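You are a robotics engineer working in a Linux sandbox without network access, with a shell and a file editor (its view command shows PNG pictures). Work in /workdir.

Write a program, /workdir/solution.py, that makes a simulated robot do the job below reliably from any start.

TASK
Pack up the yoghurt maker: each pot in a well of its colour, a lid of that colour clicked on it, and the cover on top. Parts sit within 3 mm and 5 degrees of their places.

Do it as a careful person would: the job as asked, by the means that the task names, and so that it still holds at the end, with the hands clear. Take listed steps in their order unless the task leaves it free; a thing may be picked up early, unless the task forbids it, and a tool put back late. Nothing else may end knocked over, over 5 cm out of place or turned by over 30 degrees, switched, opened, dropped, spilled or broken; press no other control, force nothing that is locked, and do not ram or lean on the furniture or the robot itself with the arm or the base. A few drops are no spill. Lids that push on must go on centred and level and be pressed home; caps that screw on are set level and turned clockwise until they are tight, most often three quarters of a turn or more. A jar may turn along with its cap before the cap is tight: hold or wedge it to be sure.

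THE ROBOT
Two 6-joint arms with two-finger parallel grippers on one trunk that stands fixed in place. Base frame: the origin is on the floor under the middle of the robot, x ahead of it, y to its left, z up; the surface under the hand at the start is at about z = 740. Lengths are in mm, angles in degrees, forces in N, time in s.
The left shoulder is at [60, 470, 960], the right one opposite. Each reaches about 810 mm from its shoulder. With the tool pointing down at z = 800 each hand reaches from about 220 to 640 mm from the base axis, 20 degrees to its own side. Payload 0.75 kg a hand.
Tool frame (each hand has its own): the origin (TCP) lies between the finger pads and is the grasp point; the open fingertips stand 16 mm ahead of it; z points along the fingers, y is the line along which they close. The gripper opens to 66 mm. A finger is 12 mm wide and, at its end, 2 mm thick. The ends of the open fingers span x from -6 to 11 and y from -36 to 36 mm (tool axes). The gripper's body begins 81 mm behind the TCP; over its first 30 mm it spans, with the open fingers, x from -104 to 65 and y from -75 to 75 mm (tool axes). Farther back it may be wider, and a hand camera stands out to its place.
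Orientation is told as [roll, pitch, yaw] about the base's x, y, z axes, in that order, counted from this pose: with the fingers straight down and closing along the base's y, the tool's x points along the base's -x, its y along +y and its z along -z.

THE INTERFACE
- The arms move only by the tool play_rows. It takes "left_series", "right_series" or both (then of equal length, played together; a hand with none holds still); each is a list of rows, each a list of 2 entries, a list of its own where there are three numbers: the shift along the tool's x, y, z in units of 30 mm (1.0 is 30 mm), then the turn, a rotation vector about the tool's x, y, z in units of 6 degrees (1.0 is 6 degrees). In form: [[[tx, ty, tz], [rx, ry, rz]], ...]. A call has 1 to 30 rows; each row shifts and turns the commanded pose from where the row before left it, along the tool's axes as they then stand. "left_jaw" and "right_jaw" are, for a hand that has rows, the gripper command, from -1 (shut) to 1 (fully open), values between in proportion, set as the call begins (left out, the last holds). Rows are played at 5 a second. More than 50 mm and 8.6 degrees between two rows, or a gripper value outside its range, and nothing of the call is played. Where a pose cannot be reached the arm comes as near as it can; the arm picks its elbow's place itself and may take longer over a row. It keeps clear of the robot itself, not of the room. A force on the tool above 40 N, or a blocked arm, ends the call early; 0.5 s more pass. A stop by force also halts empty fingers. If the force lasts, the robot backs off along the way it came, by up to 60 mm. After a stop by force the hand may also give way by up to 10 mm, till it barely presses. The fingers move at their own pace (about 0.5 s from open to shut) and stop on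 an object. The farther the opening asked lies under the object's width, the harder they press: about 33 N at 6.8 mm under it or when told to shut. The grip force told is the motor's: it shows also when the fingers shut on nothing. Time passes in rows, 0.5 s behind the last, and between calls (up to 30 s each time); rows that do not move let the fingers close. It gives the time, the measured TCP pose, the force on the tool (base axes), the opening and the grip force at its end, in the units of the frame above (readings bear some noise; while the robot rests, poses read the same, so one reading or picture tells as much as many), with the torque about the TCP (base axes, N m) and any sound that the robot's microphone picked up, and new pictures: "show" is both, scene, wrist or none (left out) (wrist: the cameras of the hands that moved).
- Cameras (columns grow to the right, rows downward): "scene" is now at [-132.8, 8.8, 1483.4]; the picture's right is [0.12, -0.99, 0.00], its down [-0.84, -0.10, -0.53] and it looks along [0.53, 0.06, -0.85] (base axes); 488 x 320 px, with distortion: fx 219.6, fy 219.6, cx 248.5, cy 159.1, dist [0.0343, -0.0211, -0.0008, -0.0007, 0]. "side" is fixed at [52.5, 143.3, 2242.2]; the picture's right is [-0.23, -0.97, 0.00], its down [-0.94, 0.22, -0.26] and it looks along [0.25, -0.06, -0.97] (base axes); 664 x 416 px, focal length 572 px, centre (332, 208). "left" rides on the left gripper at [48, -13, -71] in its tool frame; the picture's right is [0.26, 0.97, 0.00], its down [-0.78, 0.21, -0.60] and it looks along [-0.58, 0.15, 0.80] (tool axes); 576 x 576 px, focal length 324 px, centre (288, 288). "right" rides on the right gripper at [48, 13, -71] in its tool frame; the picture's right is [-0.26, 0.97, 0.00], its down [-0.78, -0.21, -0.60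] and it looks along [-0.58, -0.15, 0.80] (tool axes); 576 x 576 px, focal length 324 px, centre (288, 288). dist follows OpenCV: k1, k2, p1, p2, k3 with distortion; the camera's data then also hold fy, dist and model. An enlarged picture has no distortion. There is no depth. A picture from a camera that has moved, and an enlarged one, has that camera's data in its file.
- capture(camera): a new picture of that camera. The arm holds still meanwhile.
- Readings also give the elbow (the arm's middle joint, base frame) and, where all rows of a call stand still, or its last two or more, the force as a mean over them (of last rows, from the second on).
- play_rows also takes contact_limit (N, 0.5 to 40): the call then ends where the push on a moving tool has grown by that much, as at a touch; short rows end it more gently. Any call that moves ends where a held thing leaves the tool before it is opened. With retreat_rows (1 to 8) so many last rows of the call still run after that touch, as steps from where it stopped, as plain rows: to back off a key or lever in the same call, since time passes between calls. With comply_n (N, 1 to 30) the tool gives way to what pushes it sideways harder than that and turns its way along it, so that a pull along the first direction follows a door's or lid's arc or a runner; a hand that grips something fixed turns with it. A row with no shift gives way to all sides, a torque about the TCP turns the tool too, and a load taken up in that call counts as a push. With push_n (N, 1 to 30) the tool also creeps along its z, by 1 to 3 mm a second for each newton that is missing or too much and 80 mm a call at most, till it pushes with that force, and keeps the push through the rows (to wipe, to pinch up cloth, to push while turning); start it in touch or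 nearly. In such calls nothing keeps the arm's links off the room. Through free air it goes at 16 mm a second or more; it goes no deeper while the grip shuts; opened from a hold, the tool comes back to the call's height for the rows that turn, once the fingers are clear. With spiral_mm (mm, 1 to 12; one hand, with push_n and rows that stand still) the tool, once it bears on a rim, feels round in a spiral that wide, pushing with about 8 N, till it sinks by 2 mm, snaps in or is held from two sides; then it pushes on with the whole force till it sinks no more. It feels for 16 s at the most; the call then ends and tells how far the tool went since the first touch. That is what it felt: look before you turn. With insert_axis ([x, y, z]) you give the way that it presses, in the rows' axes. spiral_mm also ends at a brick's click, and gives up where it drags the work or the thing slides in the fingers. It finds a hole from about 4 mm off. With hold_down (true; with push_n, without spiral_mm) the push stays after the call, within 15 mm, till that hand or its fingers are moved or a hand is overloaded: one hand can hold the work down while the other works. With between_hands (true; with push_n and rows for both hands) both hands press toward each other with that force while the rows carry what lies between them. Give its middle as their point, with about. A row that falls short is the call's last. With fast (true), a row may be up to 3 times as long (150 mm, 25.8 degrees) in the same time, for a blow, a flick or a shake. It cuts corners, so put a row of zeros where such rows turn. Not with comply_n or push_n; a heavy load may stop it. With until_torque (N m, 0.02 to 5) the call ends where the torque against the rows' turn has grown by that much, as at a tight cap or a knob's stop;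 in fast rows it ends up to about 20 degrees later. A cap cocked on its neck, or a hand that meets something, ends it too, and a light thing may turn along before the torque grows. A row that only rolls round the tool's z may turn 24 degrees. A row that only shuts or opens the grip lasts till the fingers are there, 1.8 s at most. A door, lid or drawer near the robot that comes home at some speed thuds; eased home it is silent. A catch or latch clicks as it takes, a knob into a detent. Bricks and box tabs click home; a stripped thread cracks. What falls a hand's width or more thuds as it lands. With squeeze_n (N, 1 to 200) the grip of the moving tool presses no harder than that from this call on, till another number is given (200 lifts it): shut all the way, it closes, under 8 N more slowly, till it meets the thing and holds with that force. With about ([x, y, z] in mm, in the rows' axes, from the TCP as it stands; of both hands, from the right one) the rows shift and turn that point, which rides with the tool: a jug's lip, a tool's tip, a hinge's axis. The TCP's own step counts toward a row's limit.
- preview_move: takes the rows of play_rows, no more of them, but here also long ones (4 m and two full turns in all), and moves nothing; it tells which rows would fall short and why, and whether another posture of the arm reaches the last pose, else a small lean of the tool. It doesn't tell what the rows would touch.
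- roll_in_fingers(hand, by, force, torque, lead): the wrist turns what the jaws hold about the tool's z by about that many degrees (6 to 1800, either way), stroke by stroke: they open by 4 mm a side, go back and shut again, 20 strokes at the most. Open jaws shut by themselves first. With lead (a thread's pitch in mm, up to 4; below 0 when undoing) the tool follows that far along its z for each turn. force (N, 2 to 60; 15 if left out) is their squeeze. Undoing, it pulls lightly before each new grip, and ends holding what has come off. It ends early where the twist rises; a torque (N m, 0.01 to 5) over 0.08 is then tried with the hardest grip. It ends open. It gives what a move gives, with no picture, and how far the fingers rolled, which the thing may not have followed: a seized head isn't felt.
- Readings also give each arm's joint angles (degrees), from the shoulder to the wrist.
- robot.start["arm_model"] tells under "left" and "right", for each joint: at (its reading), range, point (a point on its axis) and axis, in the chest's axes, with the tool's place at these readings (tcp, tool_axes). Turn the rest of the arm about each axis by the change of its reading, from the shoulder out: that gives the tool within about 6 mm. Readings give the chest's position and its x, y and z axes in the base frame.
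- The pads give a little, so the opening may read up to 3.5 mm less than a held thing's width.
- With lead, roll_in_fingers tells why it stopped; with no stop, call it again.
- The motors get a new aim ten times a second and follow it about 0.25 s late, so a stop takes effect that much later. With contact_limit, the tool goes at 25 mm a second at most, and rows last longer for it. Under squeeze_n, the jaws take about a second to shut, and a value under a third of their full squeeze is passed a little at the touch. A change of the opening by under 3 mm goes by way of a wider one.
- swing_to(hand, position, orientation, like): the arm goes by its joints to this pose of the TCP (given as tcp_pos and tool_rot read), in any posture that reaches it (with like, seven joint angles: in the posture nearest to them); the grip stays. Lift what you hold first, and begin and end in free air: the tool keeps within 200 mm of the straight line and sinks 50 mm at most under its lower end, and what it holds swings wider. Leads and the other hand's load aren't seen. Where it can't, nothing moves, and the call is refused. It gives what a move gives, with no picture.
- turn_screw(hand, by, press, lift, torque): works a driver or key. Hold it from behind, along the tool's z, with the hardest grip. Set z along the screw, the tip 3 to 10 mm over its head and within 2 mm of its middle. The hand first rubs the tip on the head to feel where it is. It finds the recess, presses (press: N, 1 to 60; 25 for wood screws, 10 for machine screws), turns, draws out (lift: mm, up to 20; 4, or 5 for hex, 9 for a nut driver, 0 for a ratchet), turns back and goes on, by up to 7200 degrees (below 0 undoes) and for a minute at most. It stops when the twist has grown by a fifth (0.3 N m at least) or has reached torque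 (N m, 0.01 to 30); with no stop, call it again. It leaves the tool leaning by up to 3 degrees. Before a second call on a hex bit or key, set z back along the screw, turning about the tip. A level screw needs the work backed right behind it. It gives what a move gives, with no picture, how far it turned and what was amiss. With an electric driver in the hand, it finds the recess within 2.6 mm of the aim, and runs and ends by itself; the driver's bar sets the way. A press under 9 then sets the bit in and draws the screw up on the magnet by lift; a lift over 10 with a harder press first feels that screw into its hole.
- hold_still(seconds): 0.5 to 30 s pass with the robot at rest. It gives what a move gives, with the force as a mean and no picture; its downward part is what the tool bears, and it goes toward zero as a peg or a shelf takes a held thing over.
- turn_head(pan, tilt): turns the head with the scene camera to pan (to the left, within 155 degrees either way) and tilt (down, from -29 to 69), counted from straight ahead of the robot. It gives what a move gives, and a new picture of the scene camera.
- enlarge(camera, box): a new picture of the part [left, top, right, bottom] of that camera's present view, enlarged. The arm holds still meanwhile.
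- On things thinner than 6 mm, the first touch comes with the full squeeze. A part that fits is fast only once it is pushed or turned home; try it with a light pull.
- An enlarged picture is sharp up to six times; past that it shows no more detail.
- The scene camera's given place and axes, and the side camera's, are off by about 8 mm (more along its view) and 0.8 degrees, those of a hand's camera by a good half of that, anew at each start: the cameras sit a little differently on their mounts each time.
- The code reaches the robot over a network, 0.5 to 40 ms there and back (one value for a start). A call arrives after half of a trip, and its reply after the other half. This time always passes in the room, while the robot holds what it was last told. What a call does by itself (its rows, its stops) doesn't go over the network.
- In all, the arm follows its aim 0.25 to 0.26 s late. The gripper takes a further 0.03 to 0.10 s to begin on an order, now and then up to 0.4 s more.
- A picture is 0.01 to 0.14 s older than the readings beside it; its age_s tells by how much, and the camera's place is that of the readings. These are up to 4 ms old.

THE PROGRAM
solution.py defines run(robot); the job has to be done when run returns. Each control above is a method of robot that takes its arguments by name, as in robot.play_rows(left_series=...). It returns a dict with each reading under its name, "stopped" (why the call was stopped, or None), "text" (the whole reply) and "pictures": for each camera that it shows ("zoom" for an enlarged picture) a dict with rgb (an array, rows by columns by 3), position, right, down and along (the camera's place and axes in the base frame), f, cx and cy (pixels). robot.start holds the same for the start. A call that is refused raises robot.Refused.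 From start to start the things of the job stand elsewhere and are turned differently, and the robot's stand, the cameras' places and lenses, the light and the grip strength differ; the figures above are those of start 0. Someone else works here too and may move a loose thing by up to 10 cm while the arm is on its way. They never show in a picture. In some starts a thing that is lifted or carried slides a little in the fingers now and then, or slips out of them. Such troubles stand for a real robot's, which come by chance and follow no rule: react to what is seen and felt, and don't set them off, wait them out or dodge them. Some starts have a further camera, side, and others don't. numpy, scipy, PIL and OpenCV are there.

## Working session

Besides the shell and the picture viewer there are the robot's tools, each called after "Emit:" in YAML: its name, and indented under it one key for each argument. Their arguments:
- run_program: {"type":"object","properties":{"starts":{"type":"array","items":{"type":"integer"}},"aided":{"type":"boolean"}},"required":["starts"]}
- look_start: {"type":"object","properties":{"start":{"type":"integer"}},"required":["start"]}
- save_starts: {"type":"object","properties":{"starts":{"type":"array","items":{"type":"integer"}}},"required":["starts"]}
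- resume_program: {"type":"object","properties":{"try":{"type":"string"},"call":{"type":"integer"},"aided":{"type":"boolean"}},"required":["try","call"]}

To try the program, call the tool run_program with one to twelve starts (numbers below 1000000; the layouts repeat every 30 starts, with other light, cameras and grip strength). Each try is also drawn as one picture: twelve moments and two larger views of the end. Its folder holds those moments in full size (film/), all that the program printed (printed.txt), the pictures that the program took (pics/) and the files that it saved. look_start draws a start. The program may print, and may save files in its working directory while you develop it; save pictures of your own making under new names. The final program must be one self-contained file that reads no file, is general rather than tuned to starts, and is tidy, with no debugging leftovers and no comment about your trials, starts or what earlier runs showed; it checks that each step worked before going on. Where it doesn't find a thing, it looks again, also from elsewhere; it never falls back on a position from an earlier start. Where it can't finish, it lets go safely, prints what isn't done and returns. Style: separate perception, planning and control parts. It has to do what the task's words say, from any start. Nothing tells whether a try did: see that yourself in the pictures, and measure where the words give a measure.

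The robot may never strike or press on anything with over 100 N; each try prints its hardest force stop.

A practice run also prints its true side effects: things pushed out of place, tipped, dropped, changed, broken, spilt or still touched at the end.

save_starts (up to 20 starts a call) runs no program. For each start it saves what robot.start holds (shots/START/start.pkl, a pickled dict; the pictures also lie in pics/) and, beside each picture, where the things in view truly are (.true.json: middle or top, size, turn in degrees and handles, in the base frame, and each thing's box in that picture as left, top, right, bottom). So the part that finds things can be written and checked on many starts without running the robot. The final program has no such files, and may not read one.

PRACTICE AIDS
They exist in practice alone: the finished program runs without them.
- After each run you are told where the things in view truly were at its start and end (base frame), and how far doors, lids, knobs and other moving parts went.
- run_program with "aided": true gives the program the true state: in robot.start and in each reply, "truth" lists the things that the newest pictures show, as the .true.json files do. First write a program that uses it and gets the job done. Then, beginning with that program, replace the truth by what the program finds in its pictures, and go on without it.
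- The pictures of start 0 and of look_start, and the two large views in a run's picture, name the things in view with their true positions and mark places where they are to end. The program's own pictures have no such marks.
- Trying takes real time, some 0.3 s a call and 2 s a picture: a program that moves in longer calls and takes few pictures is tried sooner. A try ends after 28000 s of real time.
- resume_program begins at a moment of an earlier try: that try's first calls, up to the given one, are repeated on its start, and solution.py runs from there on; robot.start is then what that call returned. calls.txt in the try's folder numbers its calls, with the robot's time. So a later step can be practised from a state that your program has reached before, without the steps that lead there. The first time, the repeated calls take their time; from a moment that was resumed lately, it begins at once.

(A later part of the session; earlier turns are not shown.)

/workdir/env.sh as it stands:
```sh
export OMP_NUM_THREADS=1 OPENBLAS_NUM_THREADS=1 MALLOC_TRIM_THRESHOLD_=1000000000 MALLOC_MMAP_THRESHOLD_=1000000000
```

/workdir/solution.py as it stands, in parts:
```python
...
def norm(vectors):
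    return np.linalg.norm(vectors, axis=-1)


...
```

View /workdir/views/end051.png

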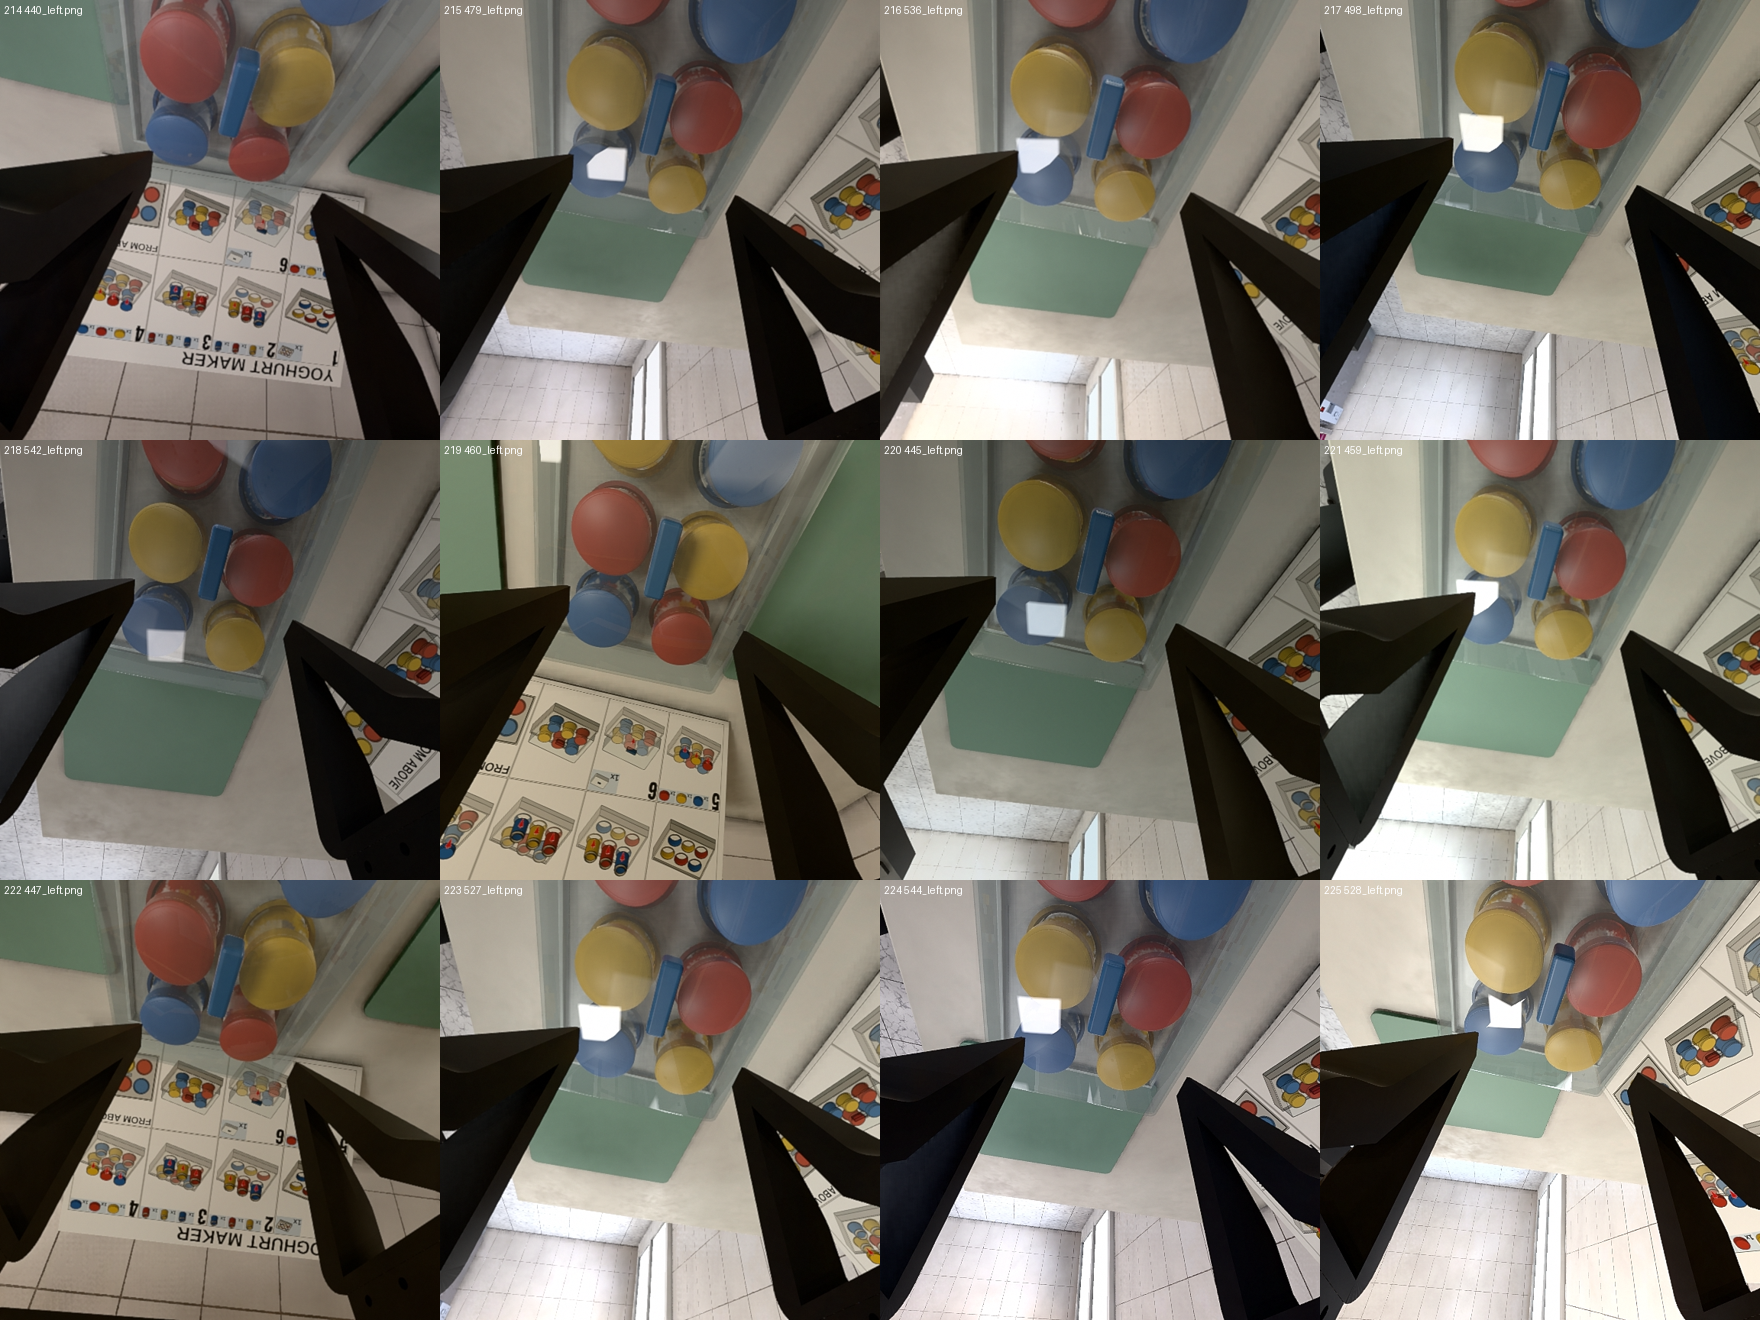

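```bash
cd /workdir; . ./env.sh; ls runs/051_start217 runs/051_start217/film; grep -n "come down on something\|fingers missed\|no way to set" -B22 -A3 src/g_handle.py src/h_job.py src/e_control.py src/f_watch.py | cut -c1-175 | head -150
```

```text
runs/051_start217:
calls.txt
film
film.png
pics
printed.txt
solution.py

runs/051_start217/film:
00_0s.png
01_35s.png
02_63s.png
03_102s.png
04_131s.png
05_187s.png
06_234s.png
07_329s.png
08_409s.png
09_564s.png
10_662s.png
11_770s.png
src/g_handle.py-26-        for close in (False, True):
src/g_handle.py-27-            planned = thing.pose
src/g_handle.py-28-            if thing not in self.watcher.look(arm, thing) and (thing.lost or not close):
src/g_handle.py-29-                self.world.vacate(thing)
src/g_handle.py-30-                raise Setback(f"the {thing} is not where it was")
src/g_handle.py-31-            grip = regripped(thing, planned, grip)
src/g_handle.py-32-            tool = thing.pose @ grip
src/g_handle.py-33-            change = inverse(planned) @ thing.pose
src/g_handle.py-34-            outdated = not insist and (norm(change[:3, 3]) > 30 or tilt_of(change) > 15)
src/g_handle.py-35-            if outdated or self.planner.strain(arm, thing, thing.pose, grip[None], gap)[0] >= IMPOSSIBLE:
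src/g_handle.py-36-                return False
src/g_handle.py-37-            if not close:
src/g_handle.py-38-                arm.set_jaw(gap)
src/g_handle.py-39-                arm.glide(withdrawn(tool, rise), CARRYING)
src/g_handle.py-40-        arm.settle(withdrawn(tool, rise), 4)
src/g_handle.py-41-        if gap < GRASP_GAP[thing.kind]:
src/g_handle.py-42-            arm.settle(withdrawn(tool, rise / 2))
src/g_handle.py-43-        arm.glide(tool)
src/g_handle.py-44-        arm.settle(tool, 4)
src/g_handle.py-45-        arm.set_jaw(0)
src/g_handle.py-46-        LOG("  gap", arm.gap, arm.miss(tool), thing.pose[:3, 3], tilt_of(thing.pose))
src/g_handle.py-47-        if not arm.holds(thing.kind, grip):
src/g_handle.py:48:            raise Setback(f"the fingers missed the {thing}")
src/g_handle.py-49-        arm.load, arm.grip, thing.held = thing, inverse(squared(thing.kind, inverse(arm.tool) @ thing.pose)), True
src/g_handle.py-50-        return True
src/g_handle.py-51-
src/g_handle.py-52-    def approach(self, arm, goal, heights, seating=True):
src/g_handle.py-53-        """Carries the load to above its place and lowers it by stages, looking in between.
src/g_handle.py-54-
src/g_handle.py-55-        goal() tells where the load belongs by the latest look; that pose is given back.
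src/g_handle.py-56-        """
src/g_handle.py-57-        load, turned = arm.load, self.planner.setting_down(arm, goal())
src/g_handle.py-58-        if turned is None:
src/g_handle.py:59:            raise Setback(f"there is no way to set the {load} down there")
src/g_handle.py-60-        arm.travel(self.planner.carriage(arm, shifted(turned @ arm.grip, heights[0] * UP)))
src/g_handle.py-61-        for height in heights[1:]:
src/g_handle.py-62-            self.watcher.look(arm, *[self.world.base] * seating)
--
src/e_control.py-151-        """How far the commands must lead the joints for the hand's point to press down with this force."""
src/e_control.py-152-        return np.degrees(np.degrees(-force * self.slopes(self.joints)[:, 5] / 1000) / STIFFNESS)
src/e_control.py-153-
src/e_control.py-154-    def easiest(self, tool):
src/e_control.py-155-        """Joints near enough to a pose that leave the sticky ones alone, or at least do not turn them back."""
src/e_control.py-156-        goal = self.kinematics.inverse(tool)
src/e_control.py-157-        slopes = self.slopes(goal) / self.leeway
src/e_control.py-158-        for sticky, onward in (([0, 1, 2], 1e-3), ([0, 1, 2], np.inf), ([1, 2], np.inf), ([1], np.inf)):
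src/e_control.py-159-            bounds = np.full((2, 6), np.inf) * [[-1], [1]]
src/e_control.py-160-            bounds[:, sticky] = [sign * np.where(self.way[sticky] == sign, onward, 1e-3) for sign in (-1, 1)]
src/e_control.py-161-            best = lsq_linear(slopes.T, (goal - self.joints) @ slopes, bounds, method="bvls")
src/e_control.py-162-            if norm(best.fun) < 1:
src/e_control.py-163-                return self.joints + best.x
src/e_control.py-164-        return goal
src/e_control.py-165-
src/e_control.py-166-    def glide(self, tool, speed=SLOW, free=True):
src/e_control.py-167-        """Goes to a pose close by; gives how far the hand stayed from it."""
src/e_control.py-168-        goal = self.easiest(tool)
src/e_control.py-169-        if abs(goal - self.joints).max() > 75:
src/e_control.py-170-            raise Setback(f"the {self.side} wrist would have to swing round")
src/e_control.py-171-        moved = self.follow([np.linspace(self.joints, goal, 8)], speed)
src/e_control.py-172-        if free and self.reply[self.side + "_wrist_force"][2] > BLOCKING_FORCE:
src/e_control.py:173:            raise Setback(f"the {self.side} hand has come down on something")
src/e_control.py-174-        if free and norm(self.miss(tool)) < MOST_MISS:
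src/e_control.py-175-            self.learn(0.6 * moved)
src/e_control.py-176-        return self.miss(tool)
```

```bash
cd /workdir; . ./env.sh; cat > tools/sheet.py <<'E'
import glob,os,sys
from PIL import Image, ImageDraw
d,pat,a,b,size,cols=sys.argv[1],sys.argv[2],int(sys.argv[3]),int(sys.argv[4]),int(sys.argv[5]),int(sys.argv[6])
fs=sorted(f for f in glob.glob(f'runs/{d}/pics/*') if not f.endswith('.json') and any(p in os.path.basename(f) for p in pat.split(',')) and a<=int(os.path.basename(f).split('_')[0])<=b)
M=Image.new('RGB',(size*cols,size*((len(fs)+cols-1)//cols)))
for i,f in enumerate(fs):
    im=Image.open(f).convert('RGB').resize((size,size)); D=ImageDraw.Draw(im); D.rectangle((0,0,70,13),fill=0); D.text((2,1),os.path.basename(f)[:-4],fill=(255,255,255)); M.paste(im,(size*(i%cols),size*(i//cols)))
M.save(sys.argv[7]); print(len(fs),M.size)
E
python tools/sheet.py 051_start217 left 0 999 150 13 views/s217.png
```

```text
61 (1950, 750)
```

View /workdir/views/s217.png

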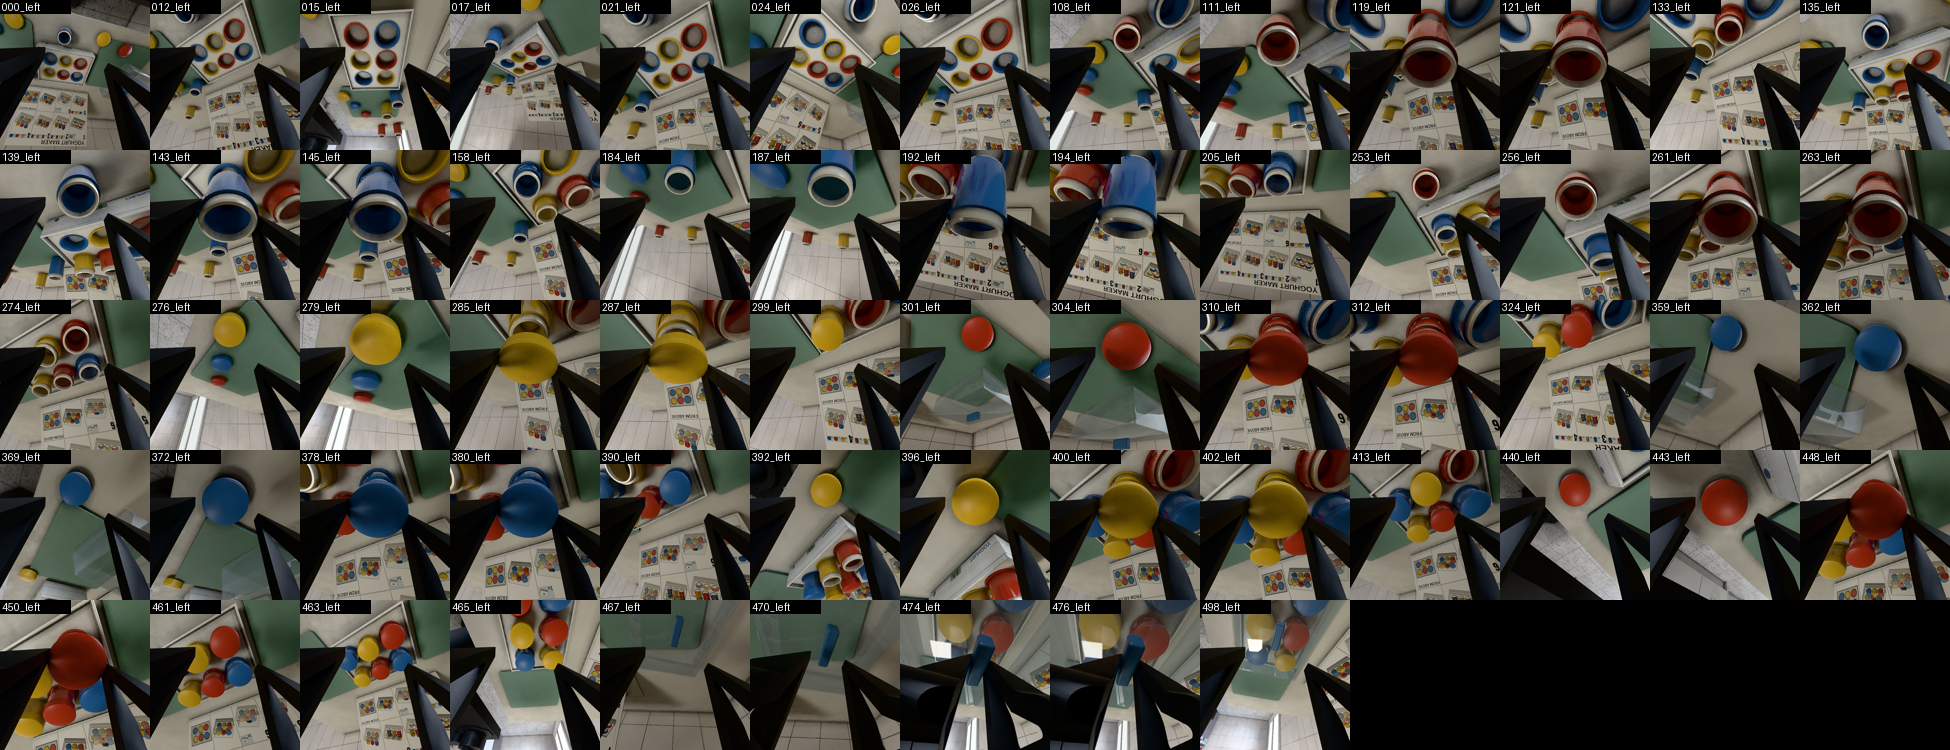

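```bash
cd /workdir; . ./env.sh; python tools/sheet.py 051_start217 left 359 372 400 4 views/s217.png; python tools/sheet.py 051_start218 left 0 999 150 13 views/s218.png;  python tools/sheet.py 051_start215 left,right 25 300 150 13 views/s215.png
```

```text
4 (1600, 400)
87 (1950, 1050)
56 (1950, 750)
```

View /workdir/views/s217.png

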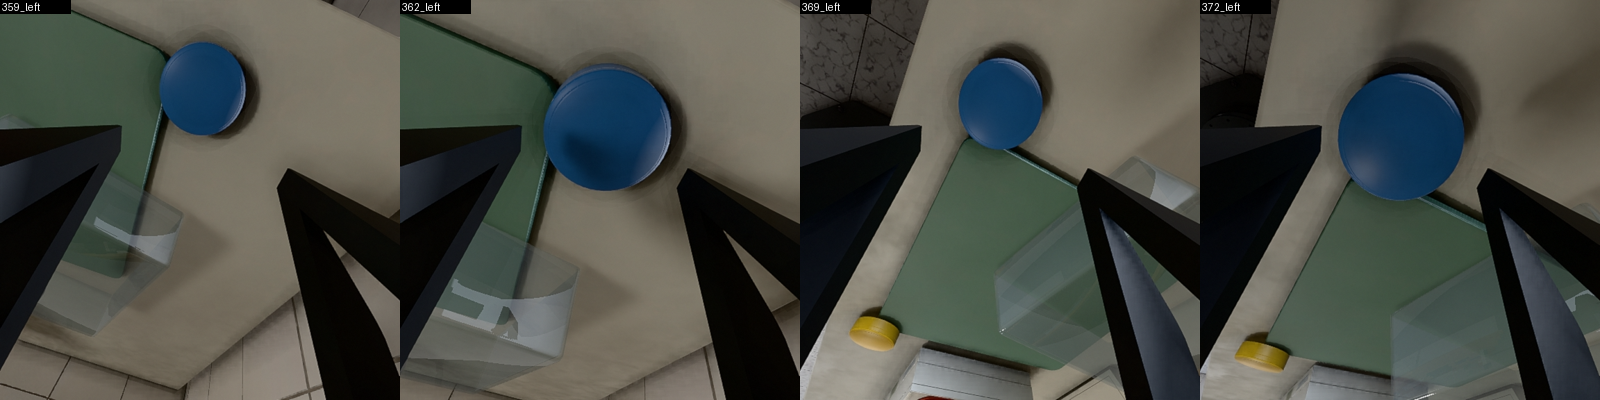

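View /workdir/views/s218.png

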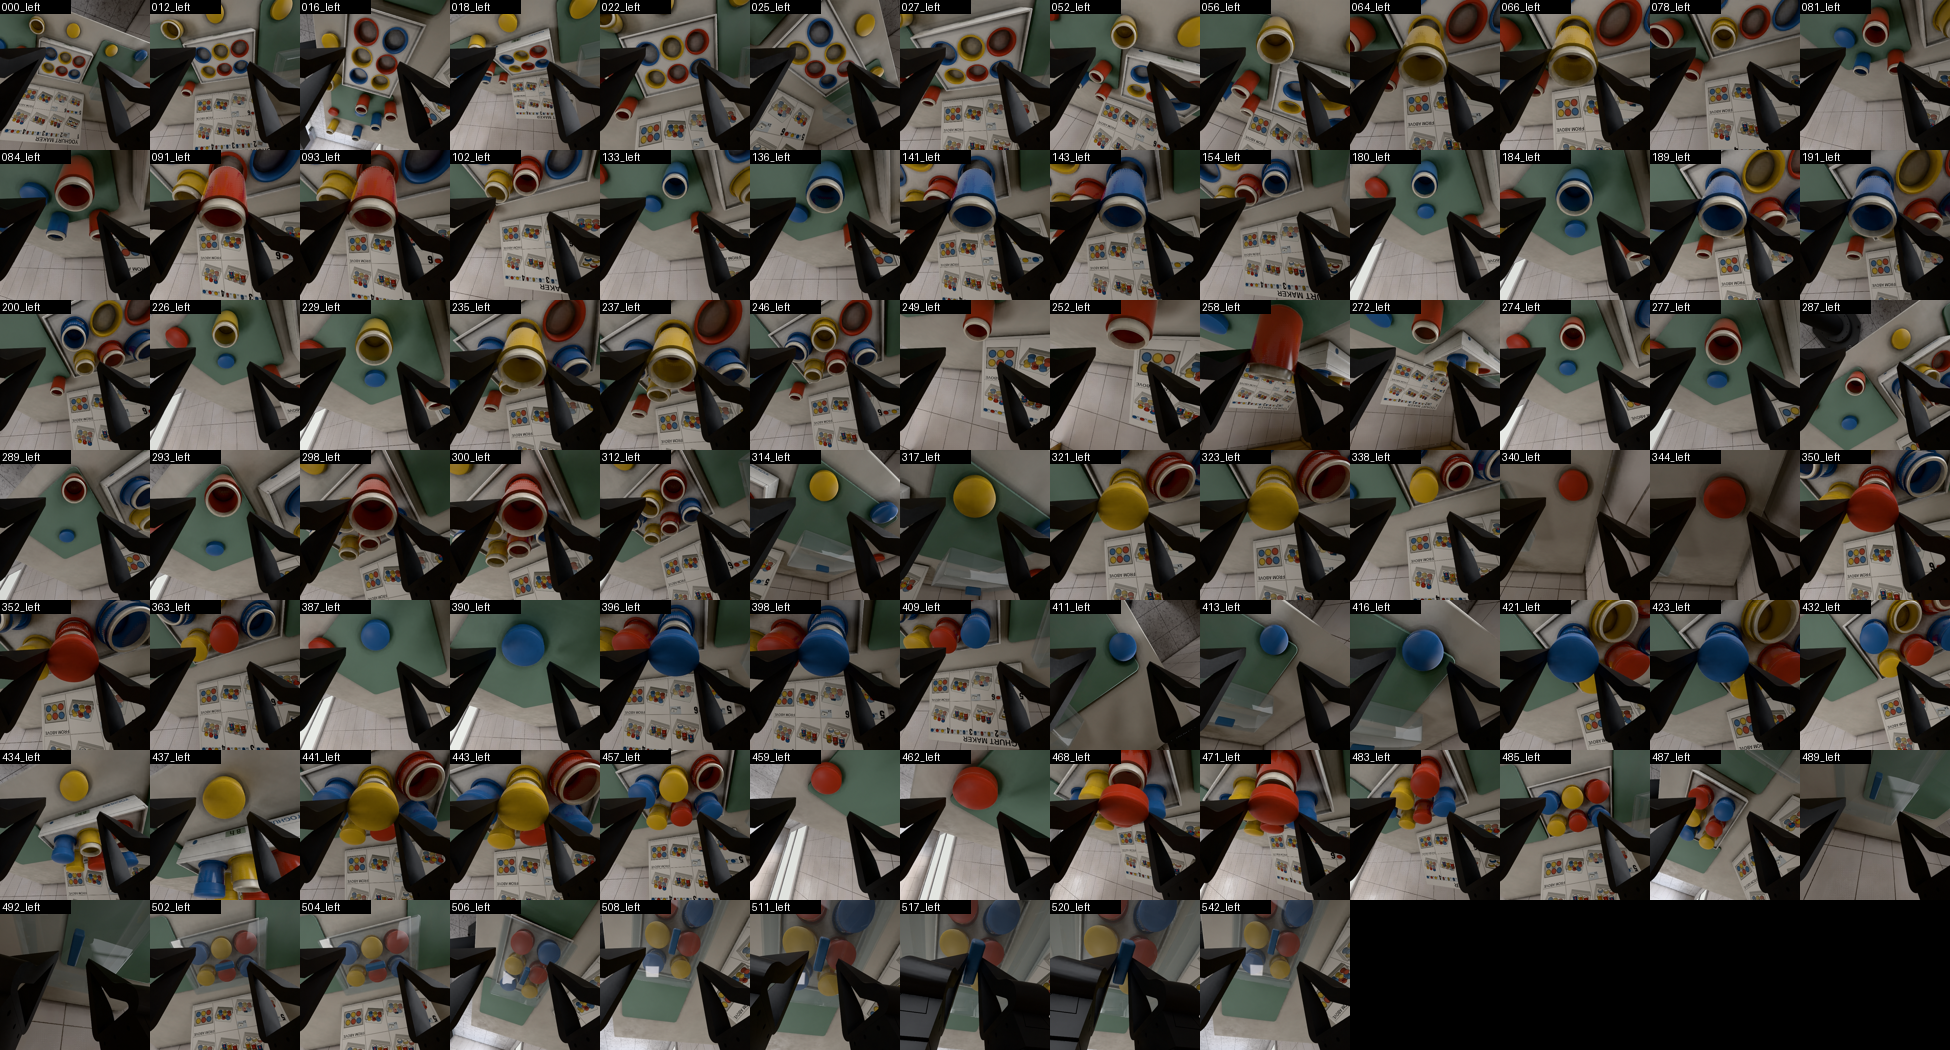

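View /workdir/views/s215.png

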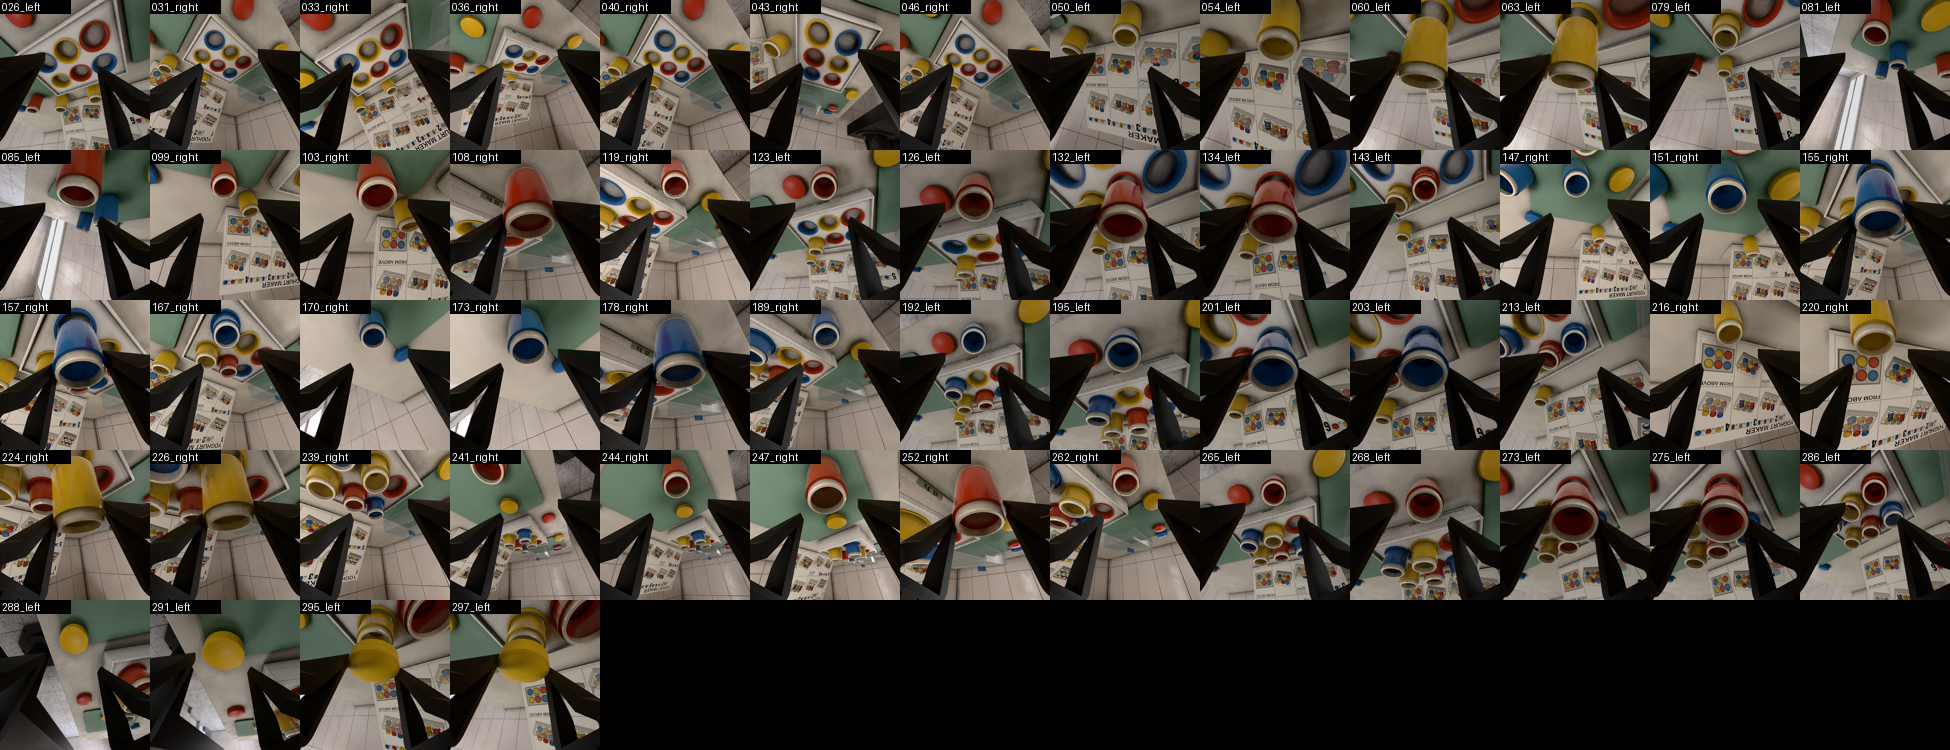

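```bash
cd /workdir; . ./env.sh; python - <<'E'
import glob,os
from PIL import Image, ImageDraw
ims=[]
for d in sorted(glob.glob('runs/051_*')):
    im=Image.open(d+'/film.png').convert('RGB'); ims.append((d[-3:],im))
print(ims[0][1].size)
ims[4][1].save('views/f218.png')
E
python - <<'E'
import numpy as np
B={214:(483,38,179),215:(469,80,-90),216:(469,188,-92),217:(469,80,-90),218:(519,230,-90),219:(442,194,-178),220:(471,386,-89),221:(457,228,-89),222:(508,57,173),223:(471,79,-90),224:(469,80,-90),225:(581,225,-93)}
P={214:[(554,76),(484,77),(552,-2),(414,79),(483,-1),(412,1)],215:[(429,150),(430,80),(430,9),(507,150),(508,80),(508,9)],216:[(431,259),(430,189),(510,257),(428,119),(508,187),(506,117)],217:[(509,80),(431,80),(431,10),(507,150),(430,151),(509,10)],218:[(558,229),(479,230),(480,159),(557,300),(480,299),(557,160)],219:[(511,235),(440,233),(513,158),(371,232),(443,156),(373,154)],220:[(432,456),(432,386),(433,315),(509,456),(510,386),(511,317)],221:[(417,297),(418,228),(495,299),(419,158),(497,229),(497,159)],222:[(582,88),(513,96),(573,11),(443,105),(504,18),(434,26)],223:[(432,149),(432,79),(433,9),(510,148),(511,80),(510,9)],224:[(507,81),(430,80),(508,150),(430,11),(430,151),(508,10)],225:[(545,297),(616,152),(538,157),(624,292),(619,223),(543,228)]}
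C={214:(482,39,179),215:(468,81,90),216:(469,189,-92),217:(468,81,-90),218:(518,229,90),219:(442,194,2),220:(472,387,91),221:(457,229,-90),222:(507,57,173),223:(470,80,-90),224:(468,81,-90),225:(581,225,86)}
for s,(x,y,a) in B.items():
    t=np.radians(a); R=np.array([[np.cos(t),np.sin(t)],[-np.sin(t),np.cos(t)]])
    q=(np.array(P[s])-[x,y])@R.T; W=np.array([(i,j) for i in(-70,0,70) for j in(-39,39)])
    print(s,'pots max off %.1f'%np.linalg.norm(q[:,None]-W,axis=2).min(1).max(),'cover off %.1f'%np.hypot(C[s][0]-x,C[s][1]-y),'turn',(C[s][2]-a+90)%180-90)
E
grep -n -i "trial\|start [0-9]\|earlier run\|debug\|TODO\|XXX" solution.py; grep -n "print(" solution.py; cmp solution.py final_v4.py && cmp solution.py runs/051_start225/solution.py && echo same
```

```text
(1280, 1000)
214 pots max off 0.8 cover off 1.4 turn 0
215 pots max off 1.0 cover off 1.4 turn 0
216 pots max off 1.5 cover off 1.0 turn 0
217 pots max off 1.0 cover off 1.4 turn 0
218 pots max off 1.0 cover off 1.4 turn 0
219 pots max off 1.5 cover off 0.0 turn 0
220 pots max off 1.4 cover off 1.4 turn 0
221 pots max off 1.1 cover off 1.0 turn -1
222 pots max off 1.3 cover off 1.0 turn 0
223 pots max off 1.4 cover off 1.4 turn 0
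224 pots max off 1.4 cover off 1.4 turn 0
225 pots max off 1.3 cover off 0.0 turn -1
2370:            print(f"Setback: {setback}.")
2402:    print(f"Not done: {', '.join(undone)}." if undone else "The yoghurt maker is packed.")
same
```

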